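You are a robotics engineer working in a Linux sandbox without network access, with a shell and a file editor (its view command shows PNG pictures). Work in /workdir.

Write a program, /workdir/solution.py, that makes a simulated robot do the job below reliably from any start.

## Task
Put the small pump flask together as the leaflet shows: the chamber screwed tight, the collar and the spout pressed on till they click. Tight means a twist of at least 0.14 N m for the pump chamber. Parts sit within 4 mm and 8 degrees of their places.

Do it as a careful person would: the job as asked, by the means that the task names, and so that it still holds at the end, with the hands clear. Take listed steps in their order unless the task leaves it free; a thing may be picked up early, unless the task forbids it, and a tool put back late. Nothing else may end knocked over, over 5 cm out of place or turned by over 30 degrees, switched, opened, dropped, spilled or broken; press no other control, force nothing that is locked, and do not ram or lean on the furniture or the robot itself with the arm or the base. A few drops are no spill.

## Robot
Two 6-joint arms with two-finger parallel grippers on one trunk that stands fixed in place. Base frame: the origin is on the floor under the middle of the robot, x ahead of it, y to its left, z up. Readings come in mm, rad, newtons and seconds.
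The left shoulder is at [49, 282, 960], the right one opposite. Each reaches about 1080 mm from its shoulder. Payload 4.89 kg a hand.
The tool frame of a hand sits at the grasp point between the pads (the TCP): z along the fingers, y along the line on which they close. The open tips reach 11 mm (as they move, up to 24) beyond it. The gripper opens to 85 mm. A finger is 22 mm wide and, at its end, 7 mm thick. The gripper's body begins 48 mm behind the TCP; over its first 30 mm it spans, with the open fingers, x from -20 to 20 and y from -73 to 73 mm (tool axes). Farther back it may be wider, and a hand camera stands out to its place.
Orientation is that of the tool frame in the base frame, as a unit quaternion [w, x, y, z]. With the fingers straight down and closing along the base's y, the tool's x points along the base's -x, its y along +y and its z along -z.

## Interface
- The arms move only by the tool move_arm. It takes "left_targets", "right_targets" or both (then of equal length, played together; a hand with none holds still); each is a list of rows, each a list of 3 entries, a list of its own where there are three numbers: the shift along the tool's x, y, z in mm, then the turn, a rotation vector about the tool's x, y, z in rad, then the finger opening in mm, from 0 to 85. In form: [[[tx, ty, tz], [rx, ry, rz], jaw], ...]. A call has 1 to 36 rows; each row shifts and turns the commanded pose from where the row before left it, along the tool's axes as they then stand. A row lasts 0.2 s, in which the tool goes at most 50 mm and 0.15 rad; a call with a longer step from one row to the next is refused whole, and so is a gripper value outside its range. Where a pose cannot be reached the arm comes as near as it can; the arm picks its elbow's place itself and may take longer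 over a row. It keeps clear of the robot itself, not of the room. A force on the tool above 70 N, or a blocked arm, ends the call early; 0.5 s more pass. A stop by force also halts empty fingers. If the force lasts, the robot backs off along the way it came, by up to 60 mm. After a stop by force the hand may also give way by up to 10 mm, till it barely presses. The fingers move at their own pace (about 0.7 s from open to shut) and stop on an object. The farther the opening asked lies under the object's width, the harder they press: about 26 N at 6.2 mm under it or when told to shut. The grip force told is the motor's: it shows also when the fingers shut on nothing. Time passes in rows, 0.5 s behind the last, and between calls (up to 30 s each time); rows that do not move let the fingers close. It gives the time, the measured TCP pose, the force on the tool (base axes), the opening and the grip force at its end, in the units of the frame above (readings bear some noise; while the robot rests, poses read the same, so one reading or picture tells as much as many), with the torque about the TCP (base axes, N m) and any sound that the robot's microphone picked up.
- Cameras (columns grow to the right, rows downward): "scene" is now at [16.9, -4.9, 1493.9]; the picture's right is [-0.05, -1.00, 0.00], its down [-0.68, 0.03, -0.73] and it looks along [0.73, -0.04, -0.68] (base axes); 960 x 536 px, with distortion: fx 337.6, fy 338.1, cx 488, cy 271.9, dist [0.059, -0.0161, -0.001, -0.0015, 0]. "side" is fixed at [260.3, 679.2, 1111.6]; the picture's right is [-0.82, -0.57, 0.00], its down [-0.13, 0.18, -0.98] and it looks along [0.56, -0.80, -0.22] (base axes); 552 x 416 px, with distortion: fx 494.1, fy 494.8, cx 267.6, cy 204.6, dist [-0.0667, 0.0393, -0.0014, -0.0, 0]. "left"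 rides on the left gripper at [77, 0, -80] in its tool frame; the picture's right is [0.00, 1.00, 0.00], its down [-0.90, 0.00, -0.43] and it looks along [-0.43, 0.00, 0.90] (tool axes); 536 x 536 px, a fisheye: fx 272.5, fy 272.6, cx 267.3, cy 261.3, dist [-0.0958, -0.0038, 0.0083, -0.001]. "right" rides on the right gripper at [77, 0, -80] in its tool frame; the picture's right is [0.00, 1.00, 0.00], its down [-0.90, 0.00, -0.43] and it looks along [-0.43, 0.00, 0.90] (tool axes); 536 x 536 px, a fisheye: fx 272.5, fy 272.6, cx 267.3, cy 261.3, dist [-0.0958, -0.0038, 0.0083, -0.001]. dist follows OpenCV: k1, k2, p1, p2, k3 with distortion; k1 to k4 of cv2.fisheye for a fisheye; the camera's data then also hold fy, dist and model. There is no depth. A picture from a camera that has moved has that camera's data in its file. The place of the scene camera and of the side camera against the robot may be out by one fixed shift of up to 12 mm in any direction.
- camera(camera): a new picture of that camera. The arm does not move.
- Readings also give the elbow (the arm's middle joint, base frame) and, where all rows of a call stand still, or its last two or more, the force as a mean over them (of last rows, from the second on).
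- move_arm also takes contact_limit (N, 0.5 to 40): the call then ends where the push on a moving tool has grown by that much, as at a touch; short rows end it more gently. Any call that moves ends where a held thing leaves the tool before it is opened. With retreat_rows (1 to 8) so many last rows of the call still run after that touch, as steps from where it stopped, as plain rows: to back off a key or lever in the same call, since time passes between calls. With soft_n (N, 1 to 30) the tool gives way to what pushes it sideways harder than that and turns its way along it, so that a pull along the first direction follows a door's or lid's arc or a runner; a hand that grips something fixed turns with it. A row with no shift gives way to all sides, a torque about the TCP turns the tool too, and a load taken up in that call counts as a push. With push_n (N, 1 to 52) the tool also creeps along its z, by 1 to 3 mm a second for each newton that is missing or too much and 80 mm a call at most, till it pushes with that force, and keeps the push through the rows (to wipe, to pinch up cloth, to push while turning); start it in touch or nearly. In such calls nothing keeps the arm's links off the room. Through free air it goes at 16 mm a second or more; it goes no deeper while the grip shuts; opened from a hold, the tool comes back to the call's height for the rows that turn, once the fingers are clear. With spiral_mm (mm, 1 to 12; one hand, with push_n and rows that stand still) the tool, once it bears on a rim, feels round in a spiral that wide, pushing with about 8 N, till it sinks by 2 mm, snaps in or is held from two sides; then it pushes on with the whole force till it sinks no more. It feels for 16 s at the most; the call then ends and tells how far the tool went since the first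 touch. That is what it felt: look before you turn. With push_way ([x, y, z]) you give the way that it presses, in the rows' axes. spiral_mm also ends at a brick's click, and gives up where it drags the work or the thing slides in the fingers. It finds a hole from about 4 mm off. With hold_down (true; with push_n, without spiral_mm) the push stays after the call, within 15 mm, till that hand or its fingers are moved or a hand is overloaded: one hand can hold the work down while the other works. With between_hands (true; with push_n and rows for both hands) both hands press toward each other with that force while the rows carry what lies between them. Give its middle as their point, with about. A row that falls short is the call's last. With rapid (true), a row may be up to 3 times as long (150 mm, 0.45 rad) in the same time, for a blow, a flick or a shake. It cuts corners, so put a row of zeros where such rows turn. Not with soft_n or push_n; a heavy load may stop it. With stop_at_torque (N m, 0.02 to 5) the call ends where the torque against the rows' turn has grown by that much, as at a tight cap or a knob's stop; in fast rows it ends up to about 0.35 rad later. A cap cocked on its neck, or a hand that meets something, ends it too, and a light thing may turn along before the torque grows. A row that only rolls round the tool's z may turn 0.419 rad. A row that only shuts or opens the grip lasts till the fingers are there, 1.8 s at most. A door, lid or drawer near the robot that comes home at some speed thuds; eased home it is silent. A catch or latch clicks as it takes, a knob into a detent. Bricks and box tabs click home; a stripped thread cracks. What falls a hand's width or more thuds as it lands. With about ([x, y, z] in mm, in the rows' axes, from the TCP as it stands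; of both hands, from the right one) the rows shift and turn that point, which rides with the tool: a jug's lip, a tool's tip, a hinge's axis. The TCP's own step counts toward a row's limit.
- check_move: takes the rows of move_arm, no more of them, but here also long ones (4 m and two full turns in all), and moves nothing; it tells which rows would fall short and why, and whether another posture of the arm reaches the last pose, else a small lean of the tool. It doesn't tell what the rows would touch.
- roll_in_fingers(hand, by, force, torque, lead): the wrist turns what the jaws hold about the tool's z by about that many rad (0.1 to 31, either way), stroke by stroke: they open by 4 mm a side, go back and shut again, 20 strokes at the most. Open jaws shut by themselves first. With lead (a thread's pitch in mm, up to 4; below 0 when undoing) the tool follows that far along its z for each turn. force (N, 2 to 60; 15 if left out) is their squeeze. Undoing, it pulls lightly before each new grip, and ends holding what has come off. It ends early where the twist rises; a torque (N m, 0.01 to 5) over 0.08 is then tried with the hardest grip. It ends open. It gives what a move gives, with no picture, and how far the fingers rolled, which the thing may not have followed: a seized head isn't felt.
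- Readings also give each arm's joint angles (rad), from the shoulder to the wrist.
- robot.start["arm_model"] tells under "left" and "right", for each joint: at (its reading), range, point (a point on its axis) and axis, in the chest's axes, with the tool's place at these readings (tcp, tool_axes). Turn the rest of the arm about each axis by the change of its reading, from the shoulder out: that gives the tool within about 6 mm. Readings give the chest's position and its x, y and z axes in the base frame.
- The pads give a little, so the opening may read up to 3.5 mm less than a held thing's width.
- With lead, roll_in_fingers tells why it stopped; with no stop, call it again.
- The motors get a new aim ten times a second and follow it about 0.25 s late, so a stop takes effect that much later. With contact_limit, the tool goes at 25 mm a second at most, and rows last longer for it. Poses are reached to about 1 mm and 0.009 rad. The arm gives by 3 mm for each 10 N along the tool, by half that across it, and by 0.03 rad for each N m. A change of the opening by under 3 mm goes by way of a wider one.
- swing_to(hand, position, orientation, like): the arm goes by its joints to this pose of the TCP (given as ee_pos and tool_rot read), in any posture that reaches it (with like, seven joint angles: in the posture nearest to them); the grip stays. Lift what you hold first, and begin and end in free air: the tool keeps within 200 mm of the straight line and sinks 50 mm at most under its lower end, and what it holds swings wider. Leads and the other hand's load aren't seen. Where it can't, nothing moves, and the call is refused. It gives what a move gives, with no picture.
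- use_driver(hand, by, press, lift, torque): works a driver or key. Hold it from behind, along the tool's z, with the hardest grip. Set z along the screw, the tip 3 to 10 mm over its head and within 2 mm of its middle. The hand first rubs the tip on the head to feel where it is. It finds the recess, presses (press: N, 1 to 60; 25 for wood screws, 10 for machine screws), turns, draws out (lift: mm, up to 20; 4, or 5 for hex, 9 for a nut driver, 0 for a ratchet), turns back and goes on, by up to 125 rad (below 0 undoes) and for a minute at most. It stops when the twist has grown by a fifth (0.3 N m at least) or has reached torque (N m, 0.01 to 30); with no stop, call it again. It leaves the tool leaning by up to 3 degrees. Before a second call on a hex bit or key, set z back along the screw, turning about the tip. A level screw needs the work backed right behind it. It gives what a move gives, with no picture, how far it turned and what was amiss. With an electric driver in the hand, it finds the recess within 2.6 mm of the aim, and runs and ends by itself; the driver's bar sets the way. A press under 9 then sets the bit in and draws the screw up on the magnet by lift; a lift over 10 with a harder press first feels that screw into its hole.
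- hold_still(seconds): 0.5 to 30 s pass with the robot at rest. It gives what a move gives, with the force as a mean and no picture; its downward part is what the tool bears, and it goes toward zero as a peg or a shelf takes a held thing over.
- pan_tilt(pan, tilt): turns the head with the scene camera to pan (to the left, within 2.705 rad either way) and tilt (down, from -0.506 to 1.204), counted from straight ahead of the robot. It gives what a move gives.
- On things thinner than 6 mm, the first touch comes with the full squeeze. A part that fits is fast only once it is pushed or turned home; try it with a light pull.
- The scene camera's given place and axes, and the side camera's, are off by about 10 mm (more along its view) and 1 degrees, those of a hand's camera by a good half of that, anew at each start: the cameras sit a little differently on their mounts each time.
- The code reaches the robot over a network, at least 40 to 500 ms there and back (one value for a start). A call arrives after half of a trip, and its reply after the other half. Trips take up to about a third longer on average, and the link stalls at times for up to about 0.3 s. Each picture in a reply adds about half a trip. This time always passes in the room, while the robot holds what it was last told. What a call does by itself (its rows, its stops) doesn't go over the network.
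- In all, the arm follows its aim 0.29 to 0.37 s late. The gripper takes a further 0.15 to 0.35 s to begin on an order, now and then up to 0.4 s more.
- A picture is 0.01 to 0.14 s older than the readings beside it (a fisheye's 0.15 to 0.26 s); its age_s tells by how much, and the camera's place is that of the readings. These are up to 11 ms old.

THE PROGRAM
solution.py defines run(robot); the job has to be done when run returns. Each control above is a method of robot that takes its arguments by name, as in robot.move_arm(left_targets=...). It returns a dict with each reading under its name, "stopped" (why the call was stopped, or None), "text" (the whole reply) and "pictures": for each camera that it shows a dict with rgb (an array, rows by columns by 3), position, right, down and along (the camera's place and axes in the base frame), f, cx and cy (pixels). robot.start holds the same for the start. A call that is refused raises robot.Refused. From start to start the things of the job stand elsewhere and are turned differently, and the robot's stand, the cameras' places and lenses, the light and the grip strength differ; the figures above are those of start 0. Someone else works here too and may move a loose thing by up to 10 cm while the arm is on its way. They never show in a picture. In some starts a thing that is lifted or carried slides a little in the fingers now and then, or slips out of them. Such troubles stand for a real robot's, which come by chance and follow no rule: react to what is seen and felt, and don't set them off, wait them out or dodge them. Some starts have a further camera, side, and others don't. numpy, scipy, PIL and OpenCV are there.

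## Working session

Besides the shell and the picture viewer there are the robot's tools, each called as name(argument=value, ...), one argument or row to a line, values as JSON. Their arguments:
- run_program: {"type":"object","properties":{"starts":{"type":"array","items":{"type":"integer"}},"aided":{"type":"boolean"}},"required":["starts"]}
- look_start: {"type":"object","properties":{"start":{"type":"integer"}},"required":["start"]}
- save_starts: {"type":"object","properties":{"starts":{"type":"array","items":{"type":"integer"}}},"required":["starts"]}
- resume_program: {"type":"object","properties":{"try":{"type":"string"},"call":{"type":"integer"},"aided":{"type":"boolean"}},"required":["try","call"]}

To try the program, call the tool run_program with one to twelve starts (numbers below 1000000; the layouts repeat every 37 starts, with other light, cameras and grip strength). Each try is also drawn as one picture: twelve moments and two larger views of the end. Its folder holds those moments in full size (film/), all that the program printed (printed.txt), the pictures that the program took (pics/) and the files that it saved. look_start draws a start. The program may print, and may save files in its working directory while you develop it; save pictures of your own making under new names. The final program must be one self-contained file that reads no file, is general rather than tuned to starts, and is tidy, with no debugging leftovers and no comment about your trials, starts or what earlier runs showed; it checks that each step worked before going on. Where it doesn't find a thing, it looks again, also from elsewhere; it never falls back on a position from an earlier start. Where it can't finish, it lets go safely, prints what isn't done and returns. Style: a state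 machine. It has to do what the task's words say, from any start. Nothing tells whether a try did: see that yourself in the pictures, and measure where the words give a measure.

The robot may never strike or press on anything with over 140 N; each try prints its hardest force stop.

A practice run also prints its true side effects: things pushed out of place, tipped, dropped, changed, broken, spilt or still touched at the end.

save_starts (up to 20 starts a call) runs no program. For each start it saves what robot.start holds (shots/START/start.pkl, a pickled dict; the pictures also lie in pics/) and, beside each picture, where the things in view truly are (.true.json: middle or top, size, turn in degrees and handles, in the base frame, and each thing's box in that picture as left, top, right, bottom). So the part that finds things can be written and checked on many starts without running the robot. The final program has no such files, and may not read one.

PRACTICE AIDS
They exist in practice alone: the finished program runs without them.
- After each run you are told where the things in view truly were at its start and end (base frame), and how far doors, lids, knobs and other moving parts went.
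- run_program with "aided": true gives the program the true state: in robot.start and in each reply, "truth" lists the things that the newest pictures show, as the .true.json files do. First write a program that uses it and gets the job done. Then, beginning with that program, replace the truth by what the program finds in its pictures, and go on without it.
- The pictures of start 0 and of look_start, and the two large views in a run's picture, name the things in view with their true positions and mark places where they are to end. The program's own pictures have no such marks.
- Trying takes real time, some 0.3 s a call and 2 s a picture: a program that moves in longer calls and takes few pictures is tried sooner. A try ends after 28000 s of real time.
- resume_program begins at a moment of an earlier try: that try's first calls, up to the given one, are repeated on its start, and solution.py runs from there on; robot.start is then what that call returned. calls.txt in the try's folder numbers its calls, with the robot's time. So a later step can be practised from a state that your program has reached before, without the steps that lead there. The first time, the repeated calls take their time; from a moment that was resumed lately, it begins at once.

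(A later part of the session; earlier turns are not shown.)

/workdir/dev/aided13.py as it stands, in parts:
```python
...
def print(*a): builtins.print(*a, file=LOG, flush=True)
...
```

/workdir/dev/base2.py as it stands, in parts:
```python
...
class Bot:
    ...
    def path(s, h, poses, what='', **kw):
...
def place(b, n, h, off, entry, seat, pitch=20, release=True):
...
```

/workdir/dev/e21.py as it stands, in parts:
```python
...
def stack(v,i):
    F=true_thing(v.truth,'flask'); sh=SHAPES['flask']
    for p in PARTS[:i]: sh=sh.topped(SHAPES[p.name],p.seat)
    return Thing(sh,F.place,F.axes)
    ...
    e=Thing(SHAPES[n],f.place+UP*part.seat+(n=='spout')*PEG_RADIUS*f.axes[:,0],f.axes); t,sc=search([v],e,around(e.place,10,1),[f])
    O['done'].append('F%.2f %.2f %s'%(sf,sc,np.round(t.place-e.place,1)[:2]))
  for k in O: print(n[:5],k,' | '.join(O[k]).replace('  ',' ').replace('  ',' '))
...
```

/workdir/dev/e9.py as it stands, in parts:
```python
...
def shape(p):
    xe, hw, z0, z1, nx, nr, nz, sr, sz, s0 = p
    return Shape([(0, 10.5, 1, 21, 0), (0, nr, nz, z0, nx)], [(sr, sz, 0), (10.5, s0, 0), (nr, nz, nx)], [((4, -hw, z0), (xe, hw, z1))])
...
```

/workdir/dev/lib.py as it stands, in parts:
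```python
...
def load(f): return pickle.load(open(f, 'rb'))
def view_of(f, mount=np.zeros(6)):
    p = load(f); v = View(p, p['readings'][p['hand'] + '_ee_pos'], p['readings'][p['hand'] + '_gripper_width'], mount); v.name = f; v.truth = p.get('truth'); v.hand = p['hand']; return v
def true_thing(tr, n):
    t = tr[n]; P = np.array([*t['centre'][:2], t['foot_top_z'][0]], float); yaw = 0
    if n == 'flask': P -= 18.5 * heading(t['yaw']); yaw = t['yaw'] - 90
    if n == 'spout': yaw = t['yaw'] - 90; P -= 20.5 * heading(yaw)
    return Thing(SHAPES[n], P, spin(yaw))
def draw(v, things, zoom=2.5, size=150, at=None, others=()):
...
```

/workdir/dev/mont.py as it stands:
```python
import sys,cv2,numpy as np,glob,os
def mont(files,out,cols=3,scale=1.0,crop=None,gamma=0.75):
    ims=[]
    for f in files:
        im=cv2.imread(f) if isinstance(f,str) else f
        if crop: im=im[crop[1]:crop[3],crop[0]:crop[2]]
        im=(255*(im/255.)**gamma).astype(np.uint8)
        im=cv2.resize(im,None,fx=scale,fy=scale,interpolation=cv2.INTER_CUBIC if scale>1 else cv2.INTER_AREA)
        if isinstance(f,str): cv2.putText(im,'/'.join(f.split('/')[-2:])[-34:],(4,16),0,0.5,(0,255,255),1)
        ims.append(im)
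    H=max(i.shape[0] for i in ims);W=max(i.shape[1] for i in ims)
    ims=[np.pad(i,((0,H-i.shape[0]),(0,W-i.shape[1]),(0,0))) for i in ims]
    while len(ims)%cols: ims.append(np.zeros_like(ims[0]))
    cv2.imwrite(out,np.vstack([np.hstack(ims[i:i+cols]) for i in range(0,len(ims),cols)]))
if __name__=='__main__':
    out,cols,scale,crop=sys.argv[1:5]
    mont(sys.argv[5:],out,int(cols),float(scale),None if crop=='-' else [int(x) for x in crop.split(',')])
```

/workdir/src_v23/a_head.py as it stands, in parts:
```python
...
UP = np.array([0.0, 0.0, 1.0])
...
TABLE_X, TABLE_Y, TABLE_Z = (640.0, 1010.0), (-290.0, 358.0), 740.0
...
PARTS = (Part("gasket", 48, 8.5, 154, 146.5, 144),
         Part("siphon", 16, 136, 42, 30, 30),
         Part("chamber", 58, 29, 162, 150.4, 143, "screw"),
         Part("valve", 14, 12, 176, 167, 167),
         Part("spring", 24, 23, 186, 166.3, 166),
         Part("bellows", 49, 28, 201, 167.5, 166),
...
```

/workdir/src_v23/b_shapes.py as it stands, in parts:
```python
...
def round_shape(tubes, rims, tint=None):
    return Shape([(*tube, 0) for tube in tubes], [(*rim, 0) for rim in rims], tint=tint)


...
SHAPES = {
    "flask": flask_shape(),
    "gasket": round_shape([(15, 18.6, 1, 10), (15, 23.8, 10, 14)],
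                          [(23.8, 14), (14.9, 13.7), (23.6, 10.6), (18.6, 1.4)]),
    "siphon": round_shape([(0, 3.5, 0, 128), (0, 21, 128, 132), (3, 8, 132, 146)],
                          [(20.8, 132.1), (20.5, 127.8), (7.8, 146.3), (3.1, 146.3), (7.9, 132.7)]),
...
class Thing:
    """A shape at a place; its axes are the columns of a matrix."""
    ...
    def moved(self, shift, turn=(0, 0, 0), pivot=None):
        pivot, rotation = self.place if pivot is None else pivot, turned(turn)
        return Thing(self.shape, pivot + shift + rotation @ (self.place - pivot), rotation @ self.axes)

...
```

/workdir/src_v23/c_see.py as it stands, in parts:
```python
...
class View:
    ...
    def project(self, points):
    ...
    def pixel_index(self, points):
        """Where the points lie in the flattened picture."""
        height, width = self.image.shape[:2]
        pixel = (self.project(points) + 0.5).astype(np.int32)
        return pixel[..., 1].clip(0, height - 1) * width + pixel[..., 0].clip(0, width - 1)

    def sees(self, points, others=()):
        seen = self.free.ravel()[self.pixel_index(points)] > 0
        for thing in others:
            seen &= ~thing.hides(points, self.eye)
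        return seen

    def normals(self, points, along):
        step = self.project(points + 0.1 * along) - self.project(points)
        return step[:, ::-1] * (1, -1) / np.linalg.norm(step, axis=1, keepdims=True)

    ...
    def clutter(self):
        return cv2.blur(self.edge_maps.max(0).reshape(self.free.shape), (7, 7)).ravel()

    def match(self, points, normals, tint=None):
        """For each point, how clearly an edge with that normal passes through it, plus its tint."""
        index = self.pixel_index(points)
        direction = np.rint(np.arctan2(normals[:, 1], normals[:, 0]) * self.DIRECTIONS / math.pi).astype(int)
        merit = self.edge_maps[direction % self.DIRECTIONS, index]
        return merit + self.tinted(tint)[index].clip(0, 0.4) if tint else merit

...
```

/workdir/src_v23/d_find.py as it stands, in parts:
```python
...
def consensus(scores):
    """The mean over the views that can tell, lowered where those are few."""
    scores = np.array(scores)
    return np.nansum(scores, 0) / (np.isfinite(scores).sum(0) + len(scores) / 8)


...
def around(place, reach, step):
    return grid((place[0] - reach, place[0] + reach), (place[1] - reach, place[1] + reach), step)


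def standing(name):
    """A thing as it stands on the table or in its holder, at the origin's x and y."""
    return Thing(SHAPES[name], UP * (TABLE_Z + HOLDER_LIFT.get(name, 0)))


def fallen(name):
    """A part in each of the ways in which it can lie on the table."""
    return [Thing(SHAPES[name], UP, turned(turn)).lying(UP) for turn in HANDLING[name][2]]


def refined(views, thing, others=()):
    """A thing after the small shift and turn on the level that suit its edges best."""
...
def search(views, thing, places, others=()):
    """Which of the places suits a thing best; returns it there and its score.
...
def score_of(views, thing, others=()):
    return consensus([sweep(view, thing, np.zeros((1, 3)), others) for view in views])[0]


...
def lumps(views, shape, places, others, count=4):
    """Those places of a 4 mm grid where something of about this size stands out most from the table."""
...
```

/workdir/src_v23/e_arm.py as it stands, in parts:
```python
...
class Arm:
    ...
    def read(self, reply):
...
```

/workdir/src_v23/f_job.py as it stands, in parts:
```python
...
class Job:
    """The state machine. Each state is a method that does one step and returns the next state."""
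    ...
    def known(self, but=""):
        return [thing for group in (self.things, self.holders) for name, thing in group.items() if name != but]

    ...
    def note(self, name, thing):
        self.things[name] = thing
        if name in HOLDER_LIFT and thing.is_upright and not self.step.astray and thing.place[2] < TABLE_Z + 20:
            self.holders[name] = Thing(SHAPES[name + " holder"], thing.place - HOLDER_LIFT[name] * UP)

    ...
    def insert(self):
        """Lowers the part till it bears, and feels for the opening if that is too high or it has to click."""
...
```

View /workdir/v/ch2.png

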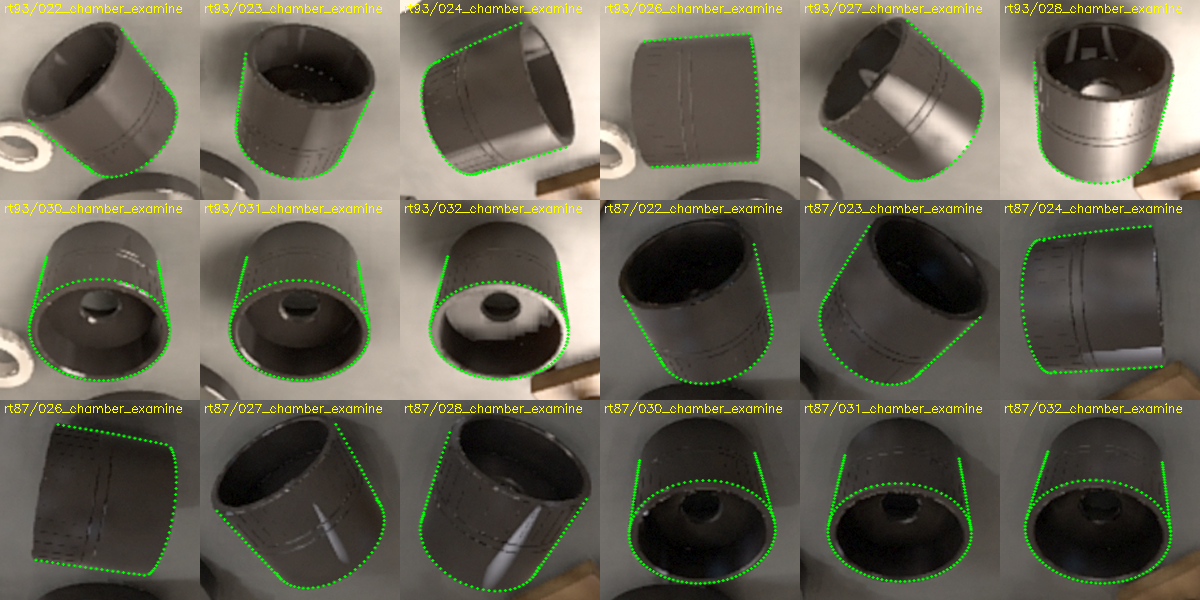

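```bash
cd /workdir && export OMP_NUM_THREADS=1 && cat > dev/e61.py <<'E'
import sys; sys.path.insert(0,'/workdir/dev')
exec(open('/workdir/dev/lib.py').read())
S=pickle.load(open('dev/chsets.pickle','rb'))
def rev(t): return t.moved(0,180*t.axes[:,0],t.place+t.shape.height/2*t.axes[:,2])
cases=[]
for k,(fs,p,a) in S.items():
    t=Thing(SHAPES['chamber'],p,a)
    if k[1]==26: t=rev(t)
    cases.append((k,[view_of(f,load(f)['mount']) for f in fs],t))
for run in sorted(glob.glob('runs/022_*')):
    fs=sorted(glob.glob(run+'/*chamber_descend.pkl'))[:1]
    if not fs: continue
    V=[view_of(f,load(f)['mount']) for f in fs]; cases.append((run[5:],V,refined(V,true_thing(V[0].truth,'chamber'))))
def ring(V,t,r,z):
    ang=np.radians(np.arange(0,360,4)); c,s=np.cos(ang),np.sin(ang); out=[]
    P=t.place+np.stack([r*c,r*s,0*c+z],1)@t.axes.T; A=np.stack([-s,c,0*c],1)@t.axes.T
    wall=Thing(round_shape([(25,29.3,0,49)],[]),t.place,t.axes)
    for v in V:
        ok=v.sees(P,[wall])
        if r>28:
            N=np.stack([c,s,0*c],1)@t.axes.T; R=v.eye-P; ok&=(N*R).sum(1)/np.linalg.norm(R,axis=1)>0.2
        if ok.any(): out.append(v.match(P[ok],v.normals(P[ok],A[ok])))
    return np.concatenate(out).mean() if out else 0
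if __name__=='__main__':
  zs=np.arange(12,38)
  for r in (29,8.5):
    print('r',r,' '*18,' '.join('%2d'%z for z in zs))
    for k,V,t in cases: print('%-24s'%str(k),' '.join('%2d'%(100*ring(V,t,r,z)) for z in zs))
E
python dev/e61.py
```

```text
r 29                    12 13 14 15 16 17 18 19 20 21 22 23 24 25 26 27 28 29 30 31 32 33 34 35 36 37
('023_start93', 22)       7  4  5  4  6  8 12 12 13 16 13 20 11 22 11  3  3  2  2  2  3  3  3  4  3  2
('023_start93', 26)       4  4  3  2  3  7 23 11 24  7 20 12 22 13  3  1  1  1  1  1  1  1  1  1  2  1
('023_start93', 30)       8  7  6  7  6 11 17 15  9 13 12  9  8 16 13  8  6  5  6  6  7  8  9  9  9  8
('023_start87', 22)       4  4  3  2  7 10 17 25 21 17 11 25 20 16  6  4  4  4  4  4  5  4  4  3  2  1
('023_start87', 26)       3  4  4  3  4  4 16 10 24 11 17  8 21 13  5  3  3  3  3  3  3  4  2  2  3  2
('023_start87', 30)       3  3  3  6  4  7 11 12  7 17 13 11  7 10 14  8  4  4  4  4  3  5  5  4  6  8
022_start41              11 11  7  7 14 21 21 21  8  9 10 10  6 16 24 21 12  1  2  2  3  2  3  4  3  4
022_start43              11 14  8  8 11 11 13  8  6  8 13  8  5  7 12 11  5  0  1  1  0  2  2  3  3  6
022_start44               3  4  7  6 13 20 21 11  8 12 15 11  3  8 13  6  2  1  2  2  0  3  2  2  2  1
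022_start45               9 10  7  6  5  5  4  4  6 12 14 12  5 10 10  5  4  1  1  3  3  2  3  3  3  4
022_start46              11  9 10 11  9 16 18 14 11 13 18 11  6 16 18  9  1  1  1  3  2  2  2  1  3  3
022_start48               8  6  7  9 15 18 19 17  6  5  4  7  2 12 18 12  6  2  1  0  1  1  2  4  4  3
022_start50              10 10  4  8 14 18 19 14  5  9  5  6  6 15 18 14  9  4  3  5  3  2  3  3  4  5
022_start52              11 11  8 16 24 23 21 15 10 10 13  7  5 11 17 16 11  1  0  1  1  2  2  3  2  3
022_start53              11 10  9 11 12 16 17  9  8  9 10 13  9  8 16  7  2  1  2  2  2  3  2  3  2  2
022_start54               7  4  5  8  9 17 20 19  6 11 18 18  7 11 19 14  3  2  2  3  3  4  4  3  5  6
022_start56               9  8  7 12  6 11 10  9  5 10 12 10  4  8  7  4  3  3  4  4  3  3  4  2  3  4
r 8.5                    12 13 14 15 16 17 18 19 20 21 22 23 24 25 26 27 28 29 30 31 32 33 34 35 36 37
('023_start93', 22)       0  0  0  0  0 57 55 30  9  2  1 14 20 17 12 18 18 12  3  7  7 11 15 13 13 12
('023_start93', 26)       7  9 11 13 15 26 30 28 35 51 57 33  6  0  3 13 26 51  0  0  0  0  0  0  0  0
('023_start93', 30)       9  8  9 12 16 24 32 35 39 45 51 49 38 22 14 20 26 21 10  5  4  8  8  5  6 10
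('023_start87', 22)       0  0  0  0  0  0  0  0 53 46 41 28 20 26 21  5  2  2  1  2  1  3  7  6  9 11
('023_start87', 26)       9  6  5  3  3 26 45 25 22 15 24 35 46  0  0  0  0  0  0  0  0  0  0  0  0  0
('023_start87', 30)       9  9  6  7 11 18 22 19 25 31 37 34 23 14  9  8  9  9  4  3  3  4  4  3  4  9
022_start41              27 20  9  4  5 17 23 20  9 21 28 29 18 27 34 36 29 21 13  6  3  0  1  7  9 10
022_start43               1  3  4  4  4  3  5 16 44 58 61 56 48 40 37 25 19 10  7  8  9 11 10 10 11 11
022_start44               1  0  1  1  2  6 11 25 35 39 32 22 14 16 21 27 20 12  6  3  6  5  5  4  5  7
022_start45               0  0  1  1  0  1  6 15 30 44 50 43 33 29 30 31 23 11  2  2  2  5  5  8 12 11
022_start46               0  0  0  0  1  4  7 13 22 42 51 48 37 28 26 19 15 10  8  8 10 11 12 11 11 10
022_start48               1  2  1  0  0  4 12 27 46 55 57 48 32 27 35 36 29 16  7  6  7  7  8  6  6  5
022_start50               1  1  2  2  2  2  5 10 20 34 35 31 24 22 28 28 21 16 10  7  6  4  3  4  3  5
022_start52               0  0  0  1  1  5 11 14 19 27 34 34 26 23 23 26 27 19 12  9  6  5  6  4  4  5
022_start53               1  0  3  1  0  3  6  8 20 46 58 58 47 33 28 28 25 21 13  7  7  8 12 13 11  9
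022_start54               0  0  0  0  1  4  9 10 13 30 44 36 17 20 34 41 32 14 12 12 13 13  9  5  6  9
022_start56               3  3  0  1  0  5 12 23 39 46 47 38 12 18 28 32 24 15  6  5  2  3  2  3  3  4
```

```bash
cd /workdir && export OMP_NUM_THREADS=1 && cat > dev/e62.py <<'E'
import sys; sys.path.insert(0,'/workdir/dev')
exec(open('/workdir/dev/lib.py').read())
import collections
out=collections.defaultdict(list)
for f in sorted(glob.glob('runs/*/*.pkl')):
    b=os.path.basename(f)[:-4].split('_')
    if len(b)<3 or b[1] not in ('gasket','collar') or b[2] not in ('examine','descend','approach'): continue
    try: p=load(f)
    except Exception: continue
    t=p.get('truth',{}).get(b[1])
    if t and (t['tilt']>20 or b[2]=='examine'): out[b[1],t['tilt']].append(f[5:-4])
for k,v in out.items(): print(k,v)
E
python dev/e62.py; for r in 87 93; do python dev/story.py 023_start$r gasket 3 | cut -c1-250; python dev/story.py 023_start$r collar 40 | grep examine | cut -c1-260;  python dev/story.py 023_start$r valve 40 | cut -c1-260; done
```

```text
('collar', 90) ['017_start18/074_collar_approach', '017_start18/075_collar_approach', '017_start18/084_collar_approach', '017_start18/093_collar_approach', '017_start18/102_collar_approach', '017_start18/103_collar_approach', '017_start18/112_collar_approach', '017_start18/113_collar_approach', '017_start18/122_collar_approach', '017_start18/131_collar_approach', '021_start2/090_collar_approach', '021_start2/100_collar_approach', '021_start2/101_collar_approach', '021_start2/111_collar_approach', '021_start2/112_collar_approach', '021_start2/113_collar_approach', '021_start2/114_collar_descend', '021_start2/132_collar_approach', '021_start2/133_collar_approach', '023_start93/110_collar_examine', '023_start93/111_collar_examine',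 '023_start93/112_collar_examine']
('gasket', 180) ['019_start7/021_gasket_approach', '019_start7/022_gasket_descend', '019_start7/041_gasket_approach', '019_start7/042_gasket_descend', '019_start7/051_gasket_approach', '019_start7/052_gasket_approach', '019_start7/053_gasket_approach', '019_start7/054_gasket_descend', '019_start7/063_gasket_approach', '019_start7/064_gasket_descend', '019_start7/073_gasket_approach', '019_start7/074_gasket_approach', '019_start7/075_gasket_approach', '019_start7/076_gasket_descend', '019_start7/085_gasket_approach', '019_start7/086_gasket_descend', '019_start7/095_gasket_approach', '019_start7/096_gasket_descend', '019_start7/105_gasket_approach', '019_start7/106_gasket_descend']
('gasket', 179) ['019_start7/031_gasket_approach', '019_start7/032_gasket_descend']
('collar', 180) ['021_start0/101_collar_approach', '021_start0/111_collar_approach', '021_start0/112_collar_descend', '021_start0/121_collar_approach', '021_start0/122_collar_approach', '021_start0/123_collar_approach', '021_start0/133_collar_approach', '021_start0/134_collar_approach', '021_start0/135_collar_approach', '021_start0/145_collar_approach', '021_start0/146_collar_descend', '021_start0/155_collar_approach', '021_start0/156_collar_approach', '023_start93/102_collar_examine', '023_start93/103_collar_examine', '023_start93/104_collar_examine', '023_start93/106_collar_examine', '023_start93/107_collar_examine', '023_start93/108_collar_examine']
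('gasket', 0) ['023_start87/012_gasket_examine', '023_start87/013_gasket_examine', '023_start87/014_gasket_examine', '023_start93/012_gasket_examine', '023_start93/013_gasket_examine', '023_start93/014_gasket_examine']
('collar', 0) ['023_start87/126_collar_examine', '023_start87/127_collar_examine', '023_start87/128_collar_examine', '023_start93/114_collar_examine', '023_start93/115_collar_examine', '023_start93/116_collar_examine']
 examine@39 0.58 [723.5 106.9 740. ] y-0 | 0.34 [730.3 106.2 754. ] y180 axis [0. -0. -1.] => err [0.5 -0.1 0. ] TRUE [723.0, 107.0, 747.0] tilt 0 cpu 1
plan left [719. 110.7 768.6] y-40 p20 cost 34
 approach@51 0.69 [723.4 107.6 740. ] y-0 => err [0.4 0.6 0. ]
 examine@775 0.55 [898.1 -229.7 740. ] y0 | 0.18 [910.1 -235.8 769. ] y151 axis [-0.9 0.5 0. ] | 0.40 [898.7 -229.6 762.1] y-180 axis [0. 0. -1.] => err [4.1 -0.7 0. ] TRUE [894.0, -229.0, 751.0] tilt 0 cpu 5
 examine@980 0.16 [725. 189.2 747. ] y0 | 0.63 [714.7 280. 746.8] y163 axis [-1. 0.3 0. ] | 0.48 [702.6 283.8 759. ] y-180 axis [0. 0. -1.] => err [-14.3 88. -0.2] TRUE [729.0, 192.0, 756.0] tilt 0 cpu 4
  short ....
plan left [695.9 285.8 768.9] y-17 p20 cost 157 goal [718.1 265.3 746.8] y163 [-1. 0.3 0. ]
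 approach@992  => err [-14.3 88. -0.2]
 descend@1000  => err [-14.3 88. -0.2]
  grip w13.8
 grasp@1001  => err [-14. 86.6 59.7]
 carry@1007  => err [-14. 86.6 59.7]
 set_down@1007  => err [-10.9 73.3 -0.2]
 examine@1013 0.18 [726.2 190.2 747. ] y-0 | 0.66 [717. 265.9 746.8] y167 axis [-1. 0.2 0. ] | 0.49 [704.6 268.8 759. ] y-180 axis [0. 0. -1.] => err [-12. 73.9 -0.2] TRUE [729.0, 192.0, 756.0] tilt 0 cpu 4
  short ....
plan left [697.8 270.2 768.9] y-13 p20 cost 156 goal [718.4 266.3 746.8] y167 [-1. 0.2 0. ]
 approach@1025  => err [-12. 73.9 -0.2]
 descend@1033  => err [-12. 73.9 -0.2]
  grip w13.7
 grasp@1034  => err [-10.6 71.6 60.1]
 carry@1040  => err [-10.6 71.6 60.1]
 set_down@1040  => err [-10.6 74.3 -0.2]
 examine@1046 0.19 [726.3 191.3 747. ] y0 | 0.62 [717.7 268.4 746.8] y167 axis [-1. 0.2 0. ] | 0.48 [705.4 271.1 759. ] y180 axis [0. -0. -1.] => err [-11.3 76.4 -0.2] TRUE [729.0, 192.0, 756.0] tilt 0 cpu 4
  short ....
plan left [698.4 272.7 768.9] y-13 p20 cost 156 goal [718.4 266.4 746.8] y167 [-1. 0.2 0. ]
 approach@1058  => err [-11.3 76.4 -0.2]
 descend@1066  => err [-11.3 76.4 -0.2]
  grip w14.2
NOTE valve: it slipped out of the fingers
 examine@1075 0.17 [727.7 191.7 747. ] y-0 | 0.53 [669.6 295.7 746.8] y-130 axis [-0.6 -0.8 0. ] | 0.51 [661.1 285.6 759. ] y180 axis [0. -0. -1.] => err [-59.4 103.7 -0.2] TRUE [729.0, 192.0, 756.0] tilt 0 cpu 3
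  short .
plan left [651.3 274. 765.3] y-130 p-55 cost 39
 approach@1087  => err [-59.4 103.7 -0.2]
 descend@1091  => err [-59.4 103.7 -0.2]
  grip w13.4
 grasp@1092  => err [-59.5 104. 59.7]
 carry@1098  => err [135.2 -174.4 190.1]
RESULT valve BAD tilt 0 err [135.2 -174.4 190.1] setbacks 4 ([729.0, 192.0, 756.0], 0)
 examine@39 0.62 [740.8 95.3 740. ] y-0 | 0.37 [738.2 90.7 754. ] y180 axis [0. -0. -1.] => err [0.8 0.3 0. ] TRUE [740.0, 95.0, 747.0] tilt 0 cpu 2
plan left [735.5 97.8 768.6] y-25 p20 cost 33
 approach@52 0.73 [740.9 95.5 740. ] y-0 => err [0.9 0.5 0. ]
 examine@615 0.33 [752.2 -117. 740. ] y0 | 0.18 [718.1 -119.1 769. ] y-40 axis [0.8 -0.6 0. ] | 0.38 [752.5 -117. 762.1] y-180 axis [0. 0. -1.] => err [0.5 0. 22.1] tilt 180 TRUE [752.0, -117.0, 751.0] tilt 180 cpu 6
 examine@643 0.31 [750.2 -73.1 740. ] y0 | 0.17 [741.2 -81.1 769. ] y-171 axis [-1. -0.2 0. ] | 0.37 [750.6 -73. 762.1] y-180 axis [0. 0. -1.] => err [0.6 -0. 22.1] tilt 180 TRUE [750.0, -73.0, 751.0] tilt 180 cpu 6
 examine@671 0.09 [769.1 -70.9 740. ] y0 | 0.43 [752.8 -65.7 769. ] y-31 axis [0.9 -0.5 0. ] | 0.10 [757.3 -98.2 762.1] y180 axis [0. -0. -1.] => err [-10.2 6.3 35. ] tilt 90 TRUE [763.0, -72.0, 768.0] tilt 90 cpu 5
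 examine@699 0.40 [750.7 -74.3 740. ] y0 | 0.16 [741.8 -88.5 769. ] y-171 axis [-1. -0.2 0. ] | 0.36 [751.1 -74.3 762.1] y-180 axis [0. 0. -1.] => err [-0.3 0.7 0. ] TRUE [751.0, -75.0, 751.0] tilt 0 cpu 5
 examine@921 0.26 [693.8 202.8 747. ] y0 | 0.60 [741.7 261.8 746.8] y128 axis [-0.6 0.8 0. ] | 0.50 [732.7 270.2 759. ] y-180 axis [0. 0. -1.] => err [6.7 -7.2 8.8] tilt 90 TRUE [735.0, 269.0, 747.0] tilt 90 cpu 5
plan left [723.6 285.2 763.5] y-232 p-62 cost 40
 approach@933  => err [6.7 -7.2 8.8] tilt 90
 descend@936  => err [6.7 -7.2 8.8] tilt 90
  grip w13.9
 grasp@937  => err [6.3 -6.9 8.6] tilt 90
 carry@943  => err [-0.4 -0.7 1.4] tilt 2
RESULT valve OK setbacks 1 ([735.0, 269.0, 747.0], 90)
```

```bash
cd /workdir && grep -h " check " runs/023_*/log.txt | grep -v "^==" | cut -c1-150 | sed 's/#[0-9]*//' | sed 's/[0-9]\+/N/g' | sort | uniq -c | sort -rn | head; grep -A8 "== approach valve @992" runs/023_start87/log.txt | cut -c1-200; sed -n '993,996p' runs/023_start87/calls.txt | cut -c1-900; cat dev/e55.py | head -50
```

```text
      6    check left hand would fall short: row N, N, N (row N: joint N at its end (N is at the shoulder); short by N.N mm an
      4    check right hand would fall short: row N, N, N, N, N, N (row N: the arm would meet the other arm; short by N.N mm a
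      4    check right hand would fall short: row N, N (row N: joint N at its end (N is at the shoulder); short by N.N mm and N
      1    check right hand would fall short: row N, N, N, N, N (row N: the arm would meet the other arm; short by N.N mm and N
      1    check right hand would fall short: row N, N, N, N, N (row N: the arm would meet the other arm; short by N.N mm and 
      1    check right hand would fall short: row N, N (row N: joint N at its end (N is at the shoulder); short by N.N mm and 
      1    check left hand would fall short: row N, N (row N: the arm would meet the robot's body; short by N.N mm and N.N ra
      1    check left hand would fall short: row N, N (row N: joint N at its end (N is at the shoulder); short by N.N mm and N
== approach valve @992
  #993 check left hand would fall short: row 6, 7, 8 (row 6: joint 6 at its end (1 is at the shoulder); short by 14.0 mm an
  #994 check left hand would fall short: row 6, 7, 8 (row 6: joint 6 at its end (1 is at the shoulder); short by 14.0 mm an
  #995 [3372] l 8r  [685.1, 264.0, 959.1] y36 p20 F [-0.9 -0.2  1.3] Tz 0.0 w 85.4  
  #996 [3375] l 8r  [597.3, 330.0, 1059.7] y0 p10 F [-0.6  0.3 -0. ] Tz 0.01 w 85.4  
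  #997 check right hand would fall short: row 3, 4, 5, 6, 7, 8 (row 3: the arm would meet the other arm; short by 41.0 mm a
  #998 check right hand would fall short: row 3, 4, 5, 6, 7, 8 (row 3: the arm would meet the other arm; short by 27.0 mm a
   plan left [695.9 285.8 768.9] y-17 p20 cost 157 goal [718.1 265.3 746.8] y163 [-1.   0.3  0. ]
  #1000 [3378] l 7r  [697.4, 285.3, 958.0] y-17 p20 F [ 0.7 -0.3 -0.2] Tz 0.04 w 28.6  
993 3369.2 s check_move
994 3369.6 s check_move
995 3372.2 s move_arm
996 3374.8 s move_arm
exec(open('/workdir/dev/fs.py').read())
exec(open('src/e_arm.py').read()); exec(open('src/f_job.py').read())
import random
class R:
    Refused=KeyError
    start={f'{h}_{k}':v for h in('left','right') for k,v in dict(tool_rot=[0,0,1,0],ee_pos=[600,0,1060],ft_force=[0,0,0],torque=[0,0,0],gripper_width=85).items()}
Arm.can_reach=lambda s,w:True; Job.use=lambda s,a:setattr(s,'arm',a)
random.seed(1)
for run in ('022_start44','022_start50'):
  T=load(sorted(glob.glob(f'runs/{run}/*.pkl'))[7])['truth']
  for k,part in enumerate(PARTS):
    for pose in fallen(part.name):
        j=Job(R); j.to_do=list(PARTS[k:])
        for n in ['flask']+ORDER[k:]: j.note(n,true_thing(T,n))
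        for q in PARTS[:k]: j.flask_shape=j.flask_shape.topped(SHAPES[q.name],q.seat)
        j.flask.shape=j.flask_shape
        P=j.things.pop(part.name).place
        while True:
            c=clear_of(P*(1,1,0)+np.array([random.gauss(0,30),random.gauss(0,30),0]),30,j.known())
            if len(c): break
        t=pose.moved(0,(0,0,random.uniform(0,360))).lying(c[0]); out=[]; t0=time.time()
        L=j.planner(j.arms[int(P[1]>0)],j.known()).lookouts(t.heart)
        for it in range(6):
            j.things[part.name]=t
            try: g=j.choose_grasp()
            except Setback as e: out.append(str(e)); break
            pl,ax=g.load.tool_for(t); out.append('%s y%.0f p%.0f c%.0f'%(g.arm.side[0],wrap(tool_yaw(ax)),math.degrees(math.asin(-ax[2,0])),g.cost))
            if not g.goal: break
            t=g.goal
        print(part.name,'%.0f'%math.degrees(math.acos(pose.axes[2,2])),c[0][:2].round(),[int(p[2]-740) for p,a in L],' | '.join(out),'%.0fs'%(time.time()-t0))
```

```bash
cd /workdir && awk '/== screw/{on=1} /== approach valve/{on=0} on' runs/022_start43/log.txt | tail -42 | cut -c1-170
```

```text
  #116 [283] l 15r  [860.2, 15.4, 929.6] y33 p20 F [-0.4  0.1  1. ] Tz -0.04 w 85.1  
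  #117 [284] l 2r  [859.9, 17.5, 933.5] y33 p20 F [ 1.  -0.2 -0.3] Tz 0.0 w 85.1  
  #118 [287] l 3r  [860.3, 17.5, 934.4] y34 p20 F [ 0.1 -1.8  0.3] Tz -0.06 w 58.0  
  #119 [288] l 3r  [860.4, 17.3, 934.4] y34 p20 F [-1.8 -3.3  5.3] Tz 0.0 w 58.0  
  #120 [294] l 24r stop_at [868.3, 31.3, 933.6] y-86 p20 F [2.5 3.1 9.5] Tz 0.06 w 58.0  
  #121 [297] l 3r  [868.6, 32.0, 933.3] y-86 p20 F [ 0.2  0.2 -0. ] Tz -0.03 w 85.2  
  #122 [301] l 15r  [858.4, 13.9, 927.6] y33 p21 F [-1.  -0.4  0.1] Tz -0.02 w 85.2  
  #123 [302] l 2r  [860.8, 17.3, 931.7] y34 p20 F [ 0.  -0.3  0.5] Tz -0.04 w 85.2  
  #124 [304] l 3r  [861.0, 16.6, 931.9] y34 p21 F [ 0.7 -0.5  0.1] Tz -0.01 w 57.1  
  #125 [306] l 3r  [861.0, 16.6, 931.9] y34 p20 F [ 0.  -0.2  4.8] Tz -0.03 w 57.1  
NOTE [306] MOVED flask [870.0, 4.0, 817.0] -91.0 -> [866.0, -3.0, 818.0] -100.0 1
  #126 [311] l 24r stop_at [867.4, 26.2, 931.7] y-86 p21 F [ 4.4 -2.4  3.1] Tz 0.08 w 57.1  
  #127 [314] l 3r  [867.6, 26.0, 931.6] y-86 p21 F [0.4 0.1 0.1] Tz -0.04 w 85.2  
  #128 [318] l 16r  [858.3, 19.5, 929.0] y34 p20 F [ 0.7 -0.1  0.1] Tz -0.01 w 85.2  
  #129 [320] l 2r  [861.6, 16.9, 931.7] y34 p21 F [-0.9  0.  -0.3] Tz -0.01 w 85.2  
  #130 [322] l 3r  [862.1, 15.6, 934.1] y33 p21 F [ 1.  -2.   2.8] Tz 0.0 w 57.9  
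  #131 [323] l 3r  [861.6, 15.5, 934.1] y33 p21 F [ 2.1 -1.9  7.1] Tz -0.08 w 57.9  
NOTE [323] MOVED flask [866.0, -2.0, 819.0] -100.0 -> [854.0, 3.0, 819.0] -114.0 1
  #132 [329] l 24r stop_at [863.6, 27.2, 933.1] y-86 p21 F [-2.2 -1.6  7.7] Tz 0.02 w 57.9  
  #133 [332] l 3r  [863.8, 27.0, 932.9] y-87 p21 F [-0.5 -0.1 -0.1] Tz -0.02 w 85.0  
  #134 [336] l 16r  [862.2, 18.9, 925.5] y34 p20 F [ 0.3  0.7 -0.3] Tz 0.01 w 85.0  
  #135 [337] l 2r  [861.0, 16.9, 931.3] y33 p20 F [-0.4 -0.1  0. ] Tz -0.03 w 85.0  
  #136 [339] l 3r  [860.4, 17.6, 932.1] y33 p20 F [-0.9  1.2  1.6] Tz -0.05 w 57.9  
  #137 [340] l 3r  [860.0, 17.9, 931.9] y33 p21 F [-2.9  2.6  8.7] Tz 0.0 w 57.9  
NOTE [340] MOVED flask [852.0, 2.0, 817.0] -114.0 -> [852.0, 11.0, 817.0] -126.0 0
  #138 [345] l 24r stop_at [863.3, 25.7, 930.9] y-58 p21 F [-1.2  0.6  1.3] Tz -0.16 w 57.9 the torque grew by the amount asked; the 
  #139 [347] l 4r  [863.3, 25.6, 930.9] y-58 p21 F [-2.9  0.9  6.6] Tz -0.16 w 57.9  
  #140 [348] l 3r  [863.3, 25.7, 930.9] y-60 p21 F [-3.4 -1.7 11.9] Tz 0.24 w 57.9  
  #141 [350] l 3r  [863.2, 25.7, 930.8] y-61 p21 F [-1.2 -0.4 11.9] Tz 0.23 w 57.9  
  #142 [351] l 3r  [863.2, 25.7, 930.8] y-63 p21 F [-0.2  0.2 13.1] Tz 0.25 w 57.9  
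  #143 [353] l 3r  [863.1, 25.7, 930.8] y-65 p21 F [ 1.9 -0.1 10.9] Tz 0.23 w 57.9  
  #144 [354] l 3r  [863.2, 25.6, 930.8] y-67 p21 F [ 0.1 -0.1 11.2] Tz 0.2 w 57.9  
  #145 [356] l 3r  [863.5, 25.6, 930.7] y-69 p21 F [-1.  -0.1 11.2] Tz 0.65 w 57.9  
  #146 [357] l 2r  [863.5, 24.9, 930.9] y-70 p21 F [ 2.9 -1.6  5.8] Tz 0.15 w 57.9  
== release chamber @146
  #147 [360] l 3r  [863.6, 24.9, 930.9] y-70 p21 F [ 0.3  0.  -0.1] Tz -0.02 w 66.9  
  #148 [363] l 9r  [863.2, 25.1, 978.8] y-70 p21 F [-0.2  0.1  0.4] Tz -0.01 w 66.9  
== check chamber @148
  #149 pic 026_chamber_check
     seek flask 0.48 [863.4  24.5 740. ] y-177 
     seek chamber 0.48 [863.1  25.  883. ] y-177 
   -> flask err [-0.  -0.1  0. ] y41 TRUE [ -0.4   0.4 143. ] 0 flask yaw -128.0 cpu 0
```

```bash
cd /workdir && python - <<'E'
import pickle,glob,json
s=pickle.load(open(sorted(glob.glob('shots/*/start.pkl'))[0],'rb'))
m=s['arm_model']['left']
for k,v in m.items():
    if isinstance(v,list) and isinstance(v[0],dict):
        for j in v: print(j)
    else: print(k,v)
E
grep -h -B1 -A3 "at its end" runs/023_*/log.txt | grep -v "^  #.* [lr] [0-9]*r" | cut -c1-150 | head -50
```

```text
at [0.07732, 0.26826, 0.0, 1.47899, 1.74742, 1.5708, 0.07697]
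range [[-2.96706, 2.96706], [-1.65806, 1.95477], [0.0, 0.0], [0.03491, 2.86234], [-1.15192, 4.76475], [-2.96706, 2.96706], [-3.05433, 3.05433]]
point [[60.0, 420.0, 0.0], [49.3, 282.4, 0.0], [49.3, 282.4, 0.0], [171.8, 404.3, 409.8], [556.5, 374.5, 341.0], [546.7, 247.9, 341.0], [646.4, 240.2, 241.0]]
axis [[0.0, 0.0, -1.0], [0.0772, 0.997, 0.0], [0.0, 0.0, 0.0], [0.0772, 0.997, 0.0], [-0.0772, -0.997, 0.0], [0.997, -0.0772, 0.0001], [-0.0001, 0.0001, 1.0]]
slides [False, False, False, False, False, False, False]
tcp [646.4, 240.1, 98.9]
tool_axes [[-1.0, 0.0004, -0.0001], [0.0004, 1.0, -0.0001], [0.0001, -0.0001, -1.0]]
== descend plunger @725
   -> flask err [1.5 1.  0. ] y-1 plunger err [-56.9  21.2  24.2] cpu 0
NOTE plunger: the arm fell short
== recover plunger @726
--
== approach spout @848
  #849 check right hand would fall short: row 4, 5 (row 4: joint 6 at its end (1 is at the shoulder); short by 2.0 mm and 0
   -> flask err [1.2 0.9 0. ] y-1 spout err [-10.4  -1.6  22. ] y-163 cpu 2
NOTE spout: neither hand reaches it
== recover spout @849
--
== approach spout @862
  #863 check right hand would fall short: row 4, 5 (row 4: joint 6 at its end (1 is at the shoulder); short by 3.0 mm and 0
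   -> flask err [1.2 0.9 0. ] y-1 spout err [-10.8  -1.5  22. ] y-161 cpu 2
NOTE spout: neither hand reaches it
== recover spout @863
--
== approach spout @876
  #877 check right hand would fall short: row 4, 5 (row 4: joint 6 at its end (1 is at the shoulder); short by 2.0 mm and 0
   plan left [732.1 -38.6 760.9] y-164 p-62 cost 1195 goal [702.9 -25.2 750.5] y166 [ 0.2  1.  -0. ]
--
   -> flask err [1.2 0.9 0. ] y-1 valve err [-0.8  0.5 60.2] cpu 0
  #970 check left hand would fall short: row 5, 6 (row 5: joint 6 at its end (1 is at the shoulder); short by 19.0 mm and 0
--
== approach valve @992
  #993 check left hand would fall short: row 6, 7, 8 (row 6: joint 6 at its end (1 is at the shoulder); short by 14.0 mm an
  #994 check left hand would fall short: row 6, 7, 8 (row 6: joint 6 at its end (1 is at the shoulder); short by 14.0 mm an
  #997 check right hand would fall short: row 3, 4, 5, 6, 7, 8 (row 3: the arm would meet the other arm; short by 41.0 mm a
--
== approach valve @1025
  #1026 check left hand would fall short: row 6, 7, 8 (row 6: joint 6 at its end (1 is at the shoulder); short by 11.0 mm an
  #1027 check left hand would fall short: row 6, 7, 8 (row 6: joint 6 at its end (1 is at the shoulder); short by 11.0 mm an
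  #1030 check right hand would fall short: row 3, 4, 5, 6, 7, 8 (row 3: the arm would meet the other arm; short by 26.0 mm a
--
== approach valve @1058
  #1059 check left hand would fall short: row 6, 7, 8 (row 6: joint 6 at its end (1 is at the shoulder); short by 11.0 mm an
  #1060 check left hand would fall short: row 6, 7, 8 (row 6: joint 6 at its end (1 is at the shoulder); short by 11.0 mm an
  #1063 check right hand would fall short: row 3, 4, 5, 6, 7, 8 (row 3: the arm would meet the other arm; short by 31.0 mm a
--
  #1155 pic 186_siphon_carry
     seek flask 0.43 [863.8  17.3 740. ] y-176 
   -> flask err [ 1.4 -0.1  0. ] y-1 siphon err [-140.1 -179.7  215.8] cpu 1
--
   -> flask err [ 0.2 -0.2  0. ] y-0 spring err [-0.5  0.3 -0.2] cpu 0
  #199 check right hand would fall short: row 5, 6 (row 5: joint 6 at its end (1 is at the shoulder); short by 11.0 mm and 
--
   -> flask err [ 0.1 -0.3  0. ] y1 bellows err [-1.2 19.8 24.5] tilt 90 cpu 1
== descend bellows @336
--
== approach plunger @416
```

```bash
cd /workdir && export OMP_NUM_THREADS=1 && cat > dev/e63.py <<'E'
import sys; sys.path.insert(0,'/workdir/dev')
exec(open('/workdir/dev/lib.py').read())
def rev(t): return t.moved(0,180*t.axes[:,0],t.place+t.shape.height/2*t.axes[:,2])
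cases=[]
def add(run,nums,n):
    fs=[glob.glob(f'runs/{run}/{k:03d}_*.pkl')[0] for k in nums]
    P=[load(f) for f in fs]; V=[view_of(f,p['mount']) for f,p in zip(fs,P)]
    t=P[-1]['truth'][n]; pl=around(t['centre'],12,2)
    pose=standing(n) if t['tilt']<20 else fallen(n)[-1] if t['tilt']>160 else fallen(n)[0]
    cases.append((run,nums[0],n,t['tilt'],V,search(V,pose,pl)[0]))
for k in (102,106,110,114): add('023_start93',range(k,k+3),'collar')
add('023_start87',range(126,129),'collar'); add('021_start0',[112],'collar'); add('021_start0',[146],'collar')
for run in sorted(glob.glob('runs/022_*')):
    fs=sorted(glob.glob(run+'/*collar_descend.pkl'))[:1]
    if fs: add(run[5:],[int(os.path.basename(fs[0])[:3])],'collar')
T=[(20.6, 29, 18, 22), (26, 29, 0, 18)]
opts=[SHAPES['collar'],round_shape(T,[(20.3,21.5),(25.6,0.3)]),round_shape(T,[(20.3,21.5),(25.6,0.3),(20.3,18)]),round_shape(T,[(20.3,21.5),(20.3,18)]),round_shape(T,[(20.3,21.5)])]
for run,k,n,tilt,V,t in cases:
    print(run,k,tilt,' | '.join('%.2f %.2f'%(score_of(V,replace(t,shape=s)),score_of(V,replace(rev(t),shape=s))) for s in opts))
S=pickle.load(open('dev/chsets.pickle','rb'))
s=round_shape([(0,29,0,49)],[(29,z) for z in range(16,21)])
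for k,(fs,p,a) in S.items():
    t=Thing(SHAPES['chamber'],p,a); V=[view_of(f,load(f)['mount']) for f in fs]
    if k[1]==26: t=rev(t)
    print(k,'%.2f %.2f'%(score_of(V,replace(t,shape=s)),score_of(V,replace(rev(t),shape=s))))
ims=[draw(v,[],zoom=250/150,size=150,at=v.project(t.heart)) for run,k,n,tilt,V,t in cases[:5] for v in V]
cv2.imwrite('v/co.png',np.vstack([np.hstack(ims[i::3]) for i in range(3)]))
E
python dev/e63.py
```

```text
023_start93 102 180 0.49 0.39 | 0.43 0.23 | 0.41 0.24 | 0.40 0.23 | 0.46 0.22
023_start93 106 180 0.46 0.35 | 0.44 0.16 | 0.40 0.15 | 0.37 0.13 | 0.43 0.13
023_start93 110 90 0.43 0.37 | 0.22 0.41 | 0.22 0.37 | 0.27 0.37 | 0.30 0.41
023_start93 114 0 0.43 0.35 | 0.39 0.06 | 0.38 0.05 | 0.41 0.11 | 0.44 0.19
023_start87 126 0 0.55 0.42 | 0.50 0.05 | 0.49 0.06 | 0.52 0.11 | 0.54 0.14
021_start0 112 180 0.41 0.30 | 0.43 0.21 | 0.43 0.20 | 0.44 0.14 | 0.46 0.14
021_start0 146 180 0.41 0.30 | 0.34 0.10 | 0.36 0.11 | 0.36 0.10 | 0.32 0.08
022_start41 72 0 0.50 0.38 | 0.49 0.11 | 0.51 0.11 | 0.56 0.21 | 0.55 0.27
022_start43 63 0 0.48 0.39 | 0.43 0.12 | 0.42 0.14 | 0.43 0.25 | 0.46 0.26
022_start44 52 0 0.60 0.45 | 0.59 0.04 | 0.57 0.04 | 0.59 0.13 | 0.62 0.16
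022_start45 62 0 0.42 0.40 | 0.30 0.08 | 0.36 0.06 | 0.42 0.15 | 0.39 0.23
022_start46 52 0 0.59 0.42 | 0.62 0.19 | 0.59 0.18 | 0.65 0.27 | 0.71 0.35
022_start48 52 0 0.50 0.40 | 0.50 0.13 | 0.54 0.11 | 0.59 0.18 | 0.56 0.26
022_start50 52 0 0.55 0.40 | 0.53 0.11 | 0.53 0.11 | 0.58 0.20 | 0.61 0.27
022_start52 52 0 0.49 0.36 | 0.54 0.10 | 0.54 0.10 | 0.57 0.17 | 0.60 0.22
022_start53 52 0 0.49 0.33 | 0.57 0.12 | 0.55 0.12 | 0.57 0.21 | 0.61 0.27
022_start54 52 0 0.52 0.34 | 0.56 0.11 | 0.55 0.11 | 0.57 0.17 | 0.59 0.21
022_start56 52 0 0.52 0.39 | 0.54 0.04 | 0.53 0.04 | 0.56 0.12 | 0.59 0.15
('023_start93', 22) 0.22 0.16
('023_start93', 26) 0.25 0.18
('023_start93', 30) 0.26 0.22
('023_start87', 22) 0.21 0.16
('023_start87', 26) 0.20 0.14
('023_start87', 30) 0.24 0.20
```

View /workdir/v/co.png

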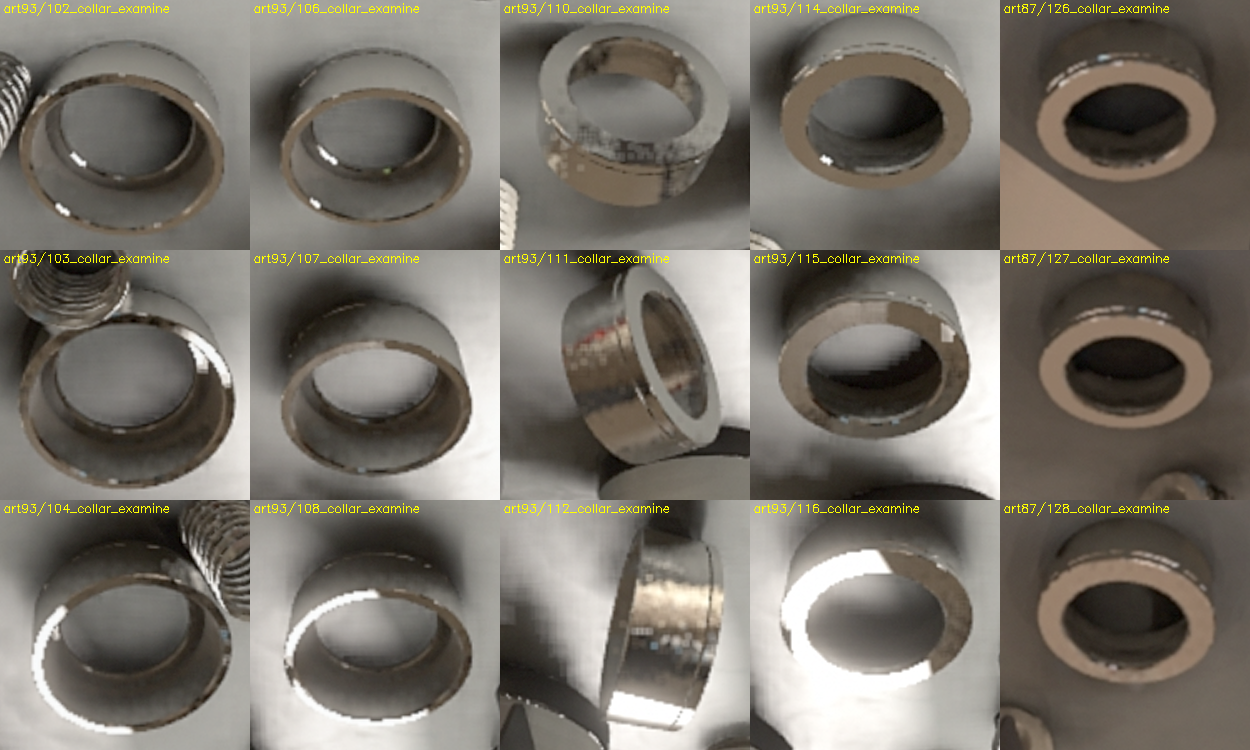

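```bash
cd /workdir && export OMP_NUM_THREADS=1 && cat > dev/ex.py <<'E'
import sys; sys.path.insert(0,'/workdir/dev')
exec(open('/workdir/dev/lib.py').read())
exec(open('/workdir/src/e_arm.py').read()); exec(open('/workdir/src/f_job.py').read())
class R:
    Refused=KeyError
    start={f'{h}_{k}':v for h in('left','right') for k,v in dict(tool_rot=[0,0,1,0],ee_pos=[600,0,1060],ft_force=[0,0,0],torque=[0,0,0],gripper_width=85).items()}
def case(run,k,n=3):
    fs=[glob.glob(f'/workdir/runs/{run}/{i:03d}_*.pkl')[0] for i in range(k,k+n)]
    P=[load(f) for f in fs]; V=[view_of(f,p['mount']) for f,p in zip(fs,P)]; name=os.path.basename(fs[0]).split('_')[1]
    j=Job(R); j.to_do=[p for p in PARTS if p.name==name]
    for m,(p,a) in load(glob.glob(f'/workdir/runs/{run}/009_*.pkl')[0])['things'].items(): j.note(m,Thing(SHAPES[m],p,a))
    j.things={m:Thing(SHAPES[m],p,a) for m,(p,a) in P[0]['things'].items() if m!=name}
    return j,V,name,V[0].tcp*(1,1,0)
E
cat > dev/e64.py <<'E'
exec(open('/workdir/dev/ex.py').read())
ims=[]
for run,k in (('023_start93',132),('023_start93',161),('023_start93',164)):
    j,V,name,spot=case(run,k); places=around(spot,120,4); others=j.known(name)
    L=lumps(V,SHAPES[name],places,others,6); print(spot,[l[:2].round() for l in L],{m:t.place[:2].round() for m,t in j.things.items()})
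    spots=places.reshape(-1,3)+(TABLE_Z+8)*UP; row=[]
    for v in V:
        px=v.pixel_index(spots); seen=v.sees(spots,others)
        im=v.lens['rgb'].reshape(-1,3)[px][:,::-1]*np.where(seen,1,0.4)[:,None]; row.append(cv2.resize(im.reshape(*places.shape[:2],3).astype(np.uint8),(240,240)))
    c=consensus([np.where(v.sees(spots,others),v.clutter[v.pixel_index(spots)],np.nan) for v in V]).reshape(places.shape[:2])
    row.append(cv2.resize(np.dstack([(c*400).clip(0,255).astype(np.uint8)]*3),(240,240))); ims.append(np.hstack(row))
cv2.imwrite('v/lu.png',np.vstack(ims))
E
python dev/e64.py
```

```text
[705.9 -45.6   0. ] [array([806., -30.]), array([738.,  42.]), array([706., -42.]), array([802., -66.]), array([670., -34.]), array([802.,   6.])] {'valve': array([701., 201.]), 'siphon': array([857., 258.]), 'gasket': array([755.,  74.]), 'chamber': array([853., 130.]), 'spring': array([ 721., -143.]), 'bellows': array([ 825., -182.]), 'plunger': array([ 703., -219.]), 'flask': array([870.,  13.]), 'collar': array([ 953., -212.])}
[760.1 177.4   0. ] [array([840., 233.]), array([760., 133.]), array([816.,  85.]), array([824., 265.]), array([788., 109.]), array([860., 265.])] {'gasket': array([755.,  74.]), 'chamber': array([853., 130.]), 'spring': array([ 721., -143.]), 'bellows': array([ 825., -182.]), 'plunger': array([ 703., -219.]), 'collar': array([ 953., -212.]), 'spout': array([667., -24.]), 'flask': array([870.,  13.]), 'valve': array([701., 201.])}
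[798.2  55.2   0. ] [array([762., 135.]), array([798.,  59.]), array([814.,  91.]), array([778., 103.]), array([806., -33.]), array([706., -33.])] {'gasket': array([755.,  74.]), 'chamber': array([853., 130.]), 'spring': array([ 721., -143.]), 'bellows': array([ 825., -182.]), 'plunger': array([ 703., -219.]), 'collar': array([ 953., -212.]), 'spout': array([667., -24.]), 'flask': array([870.,  13.]), 'valve': array([701., 201.])}
```

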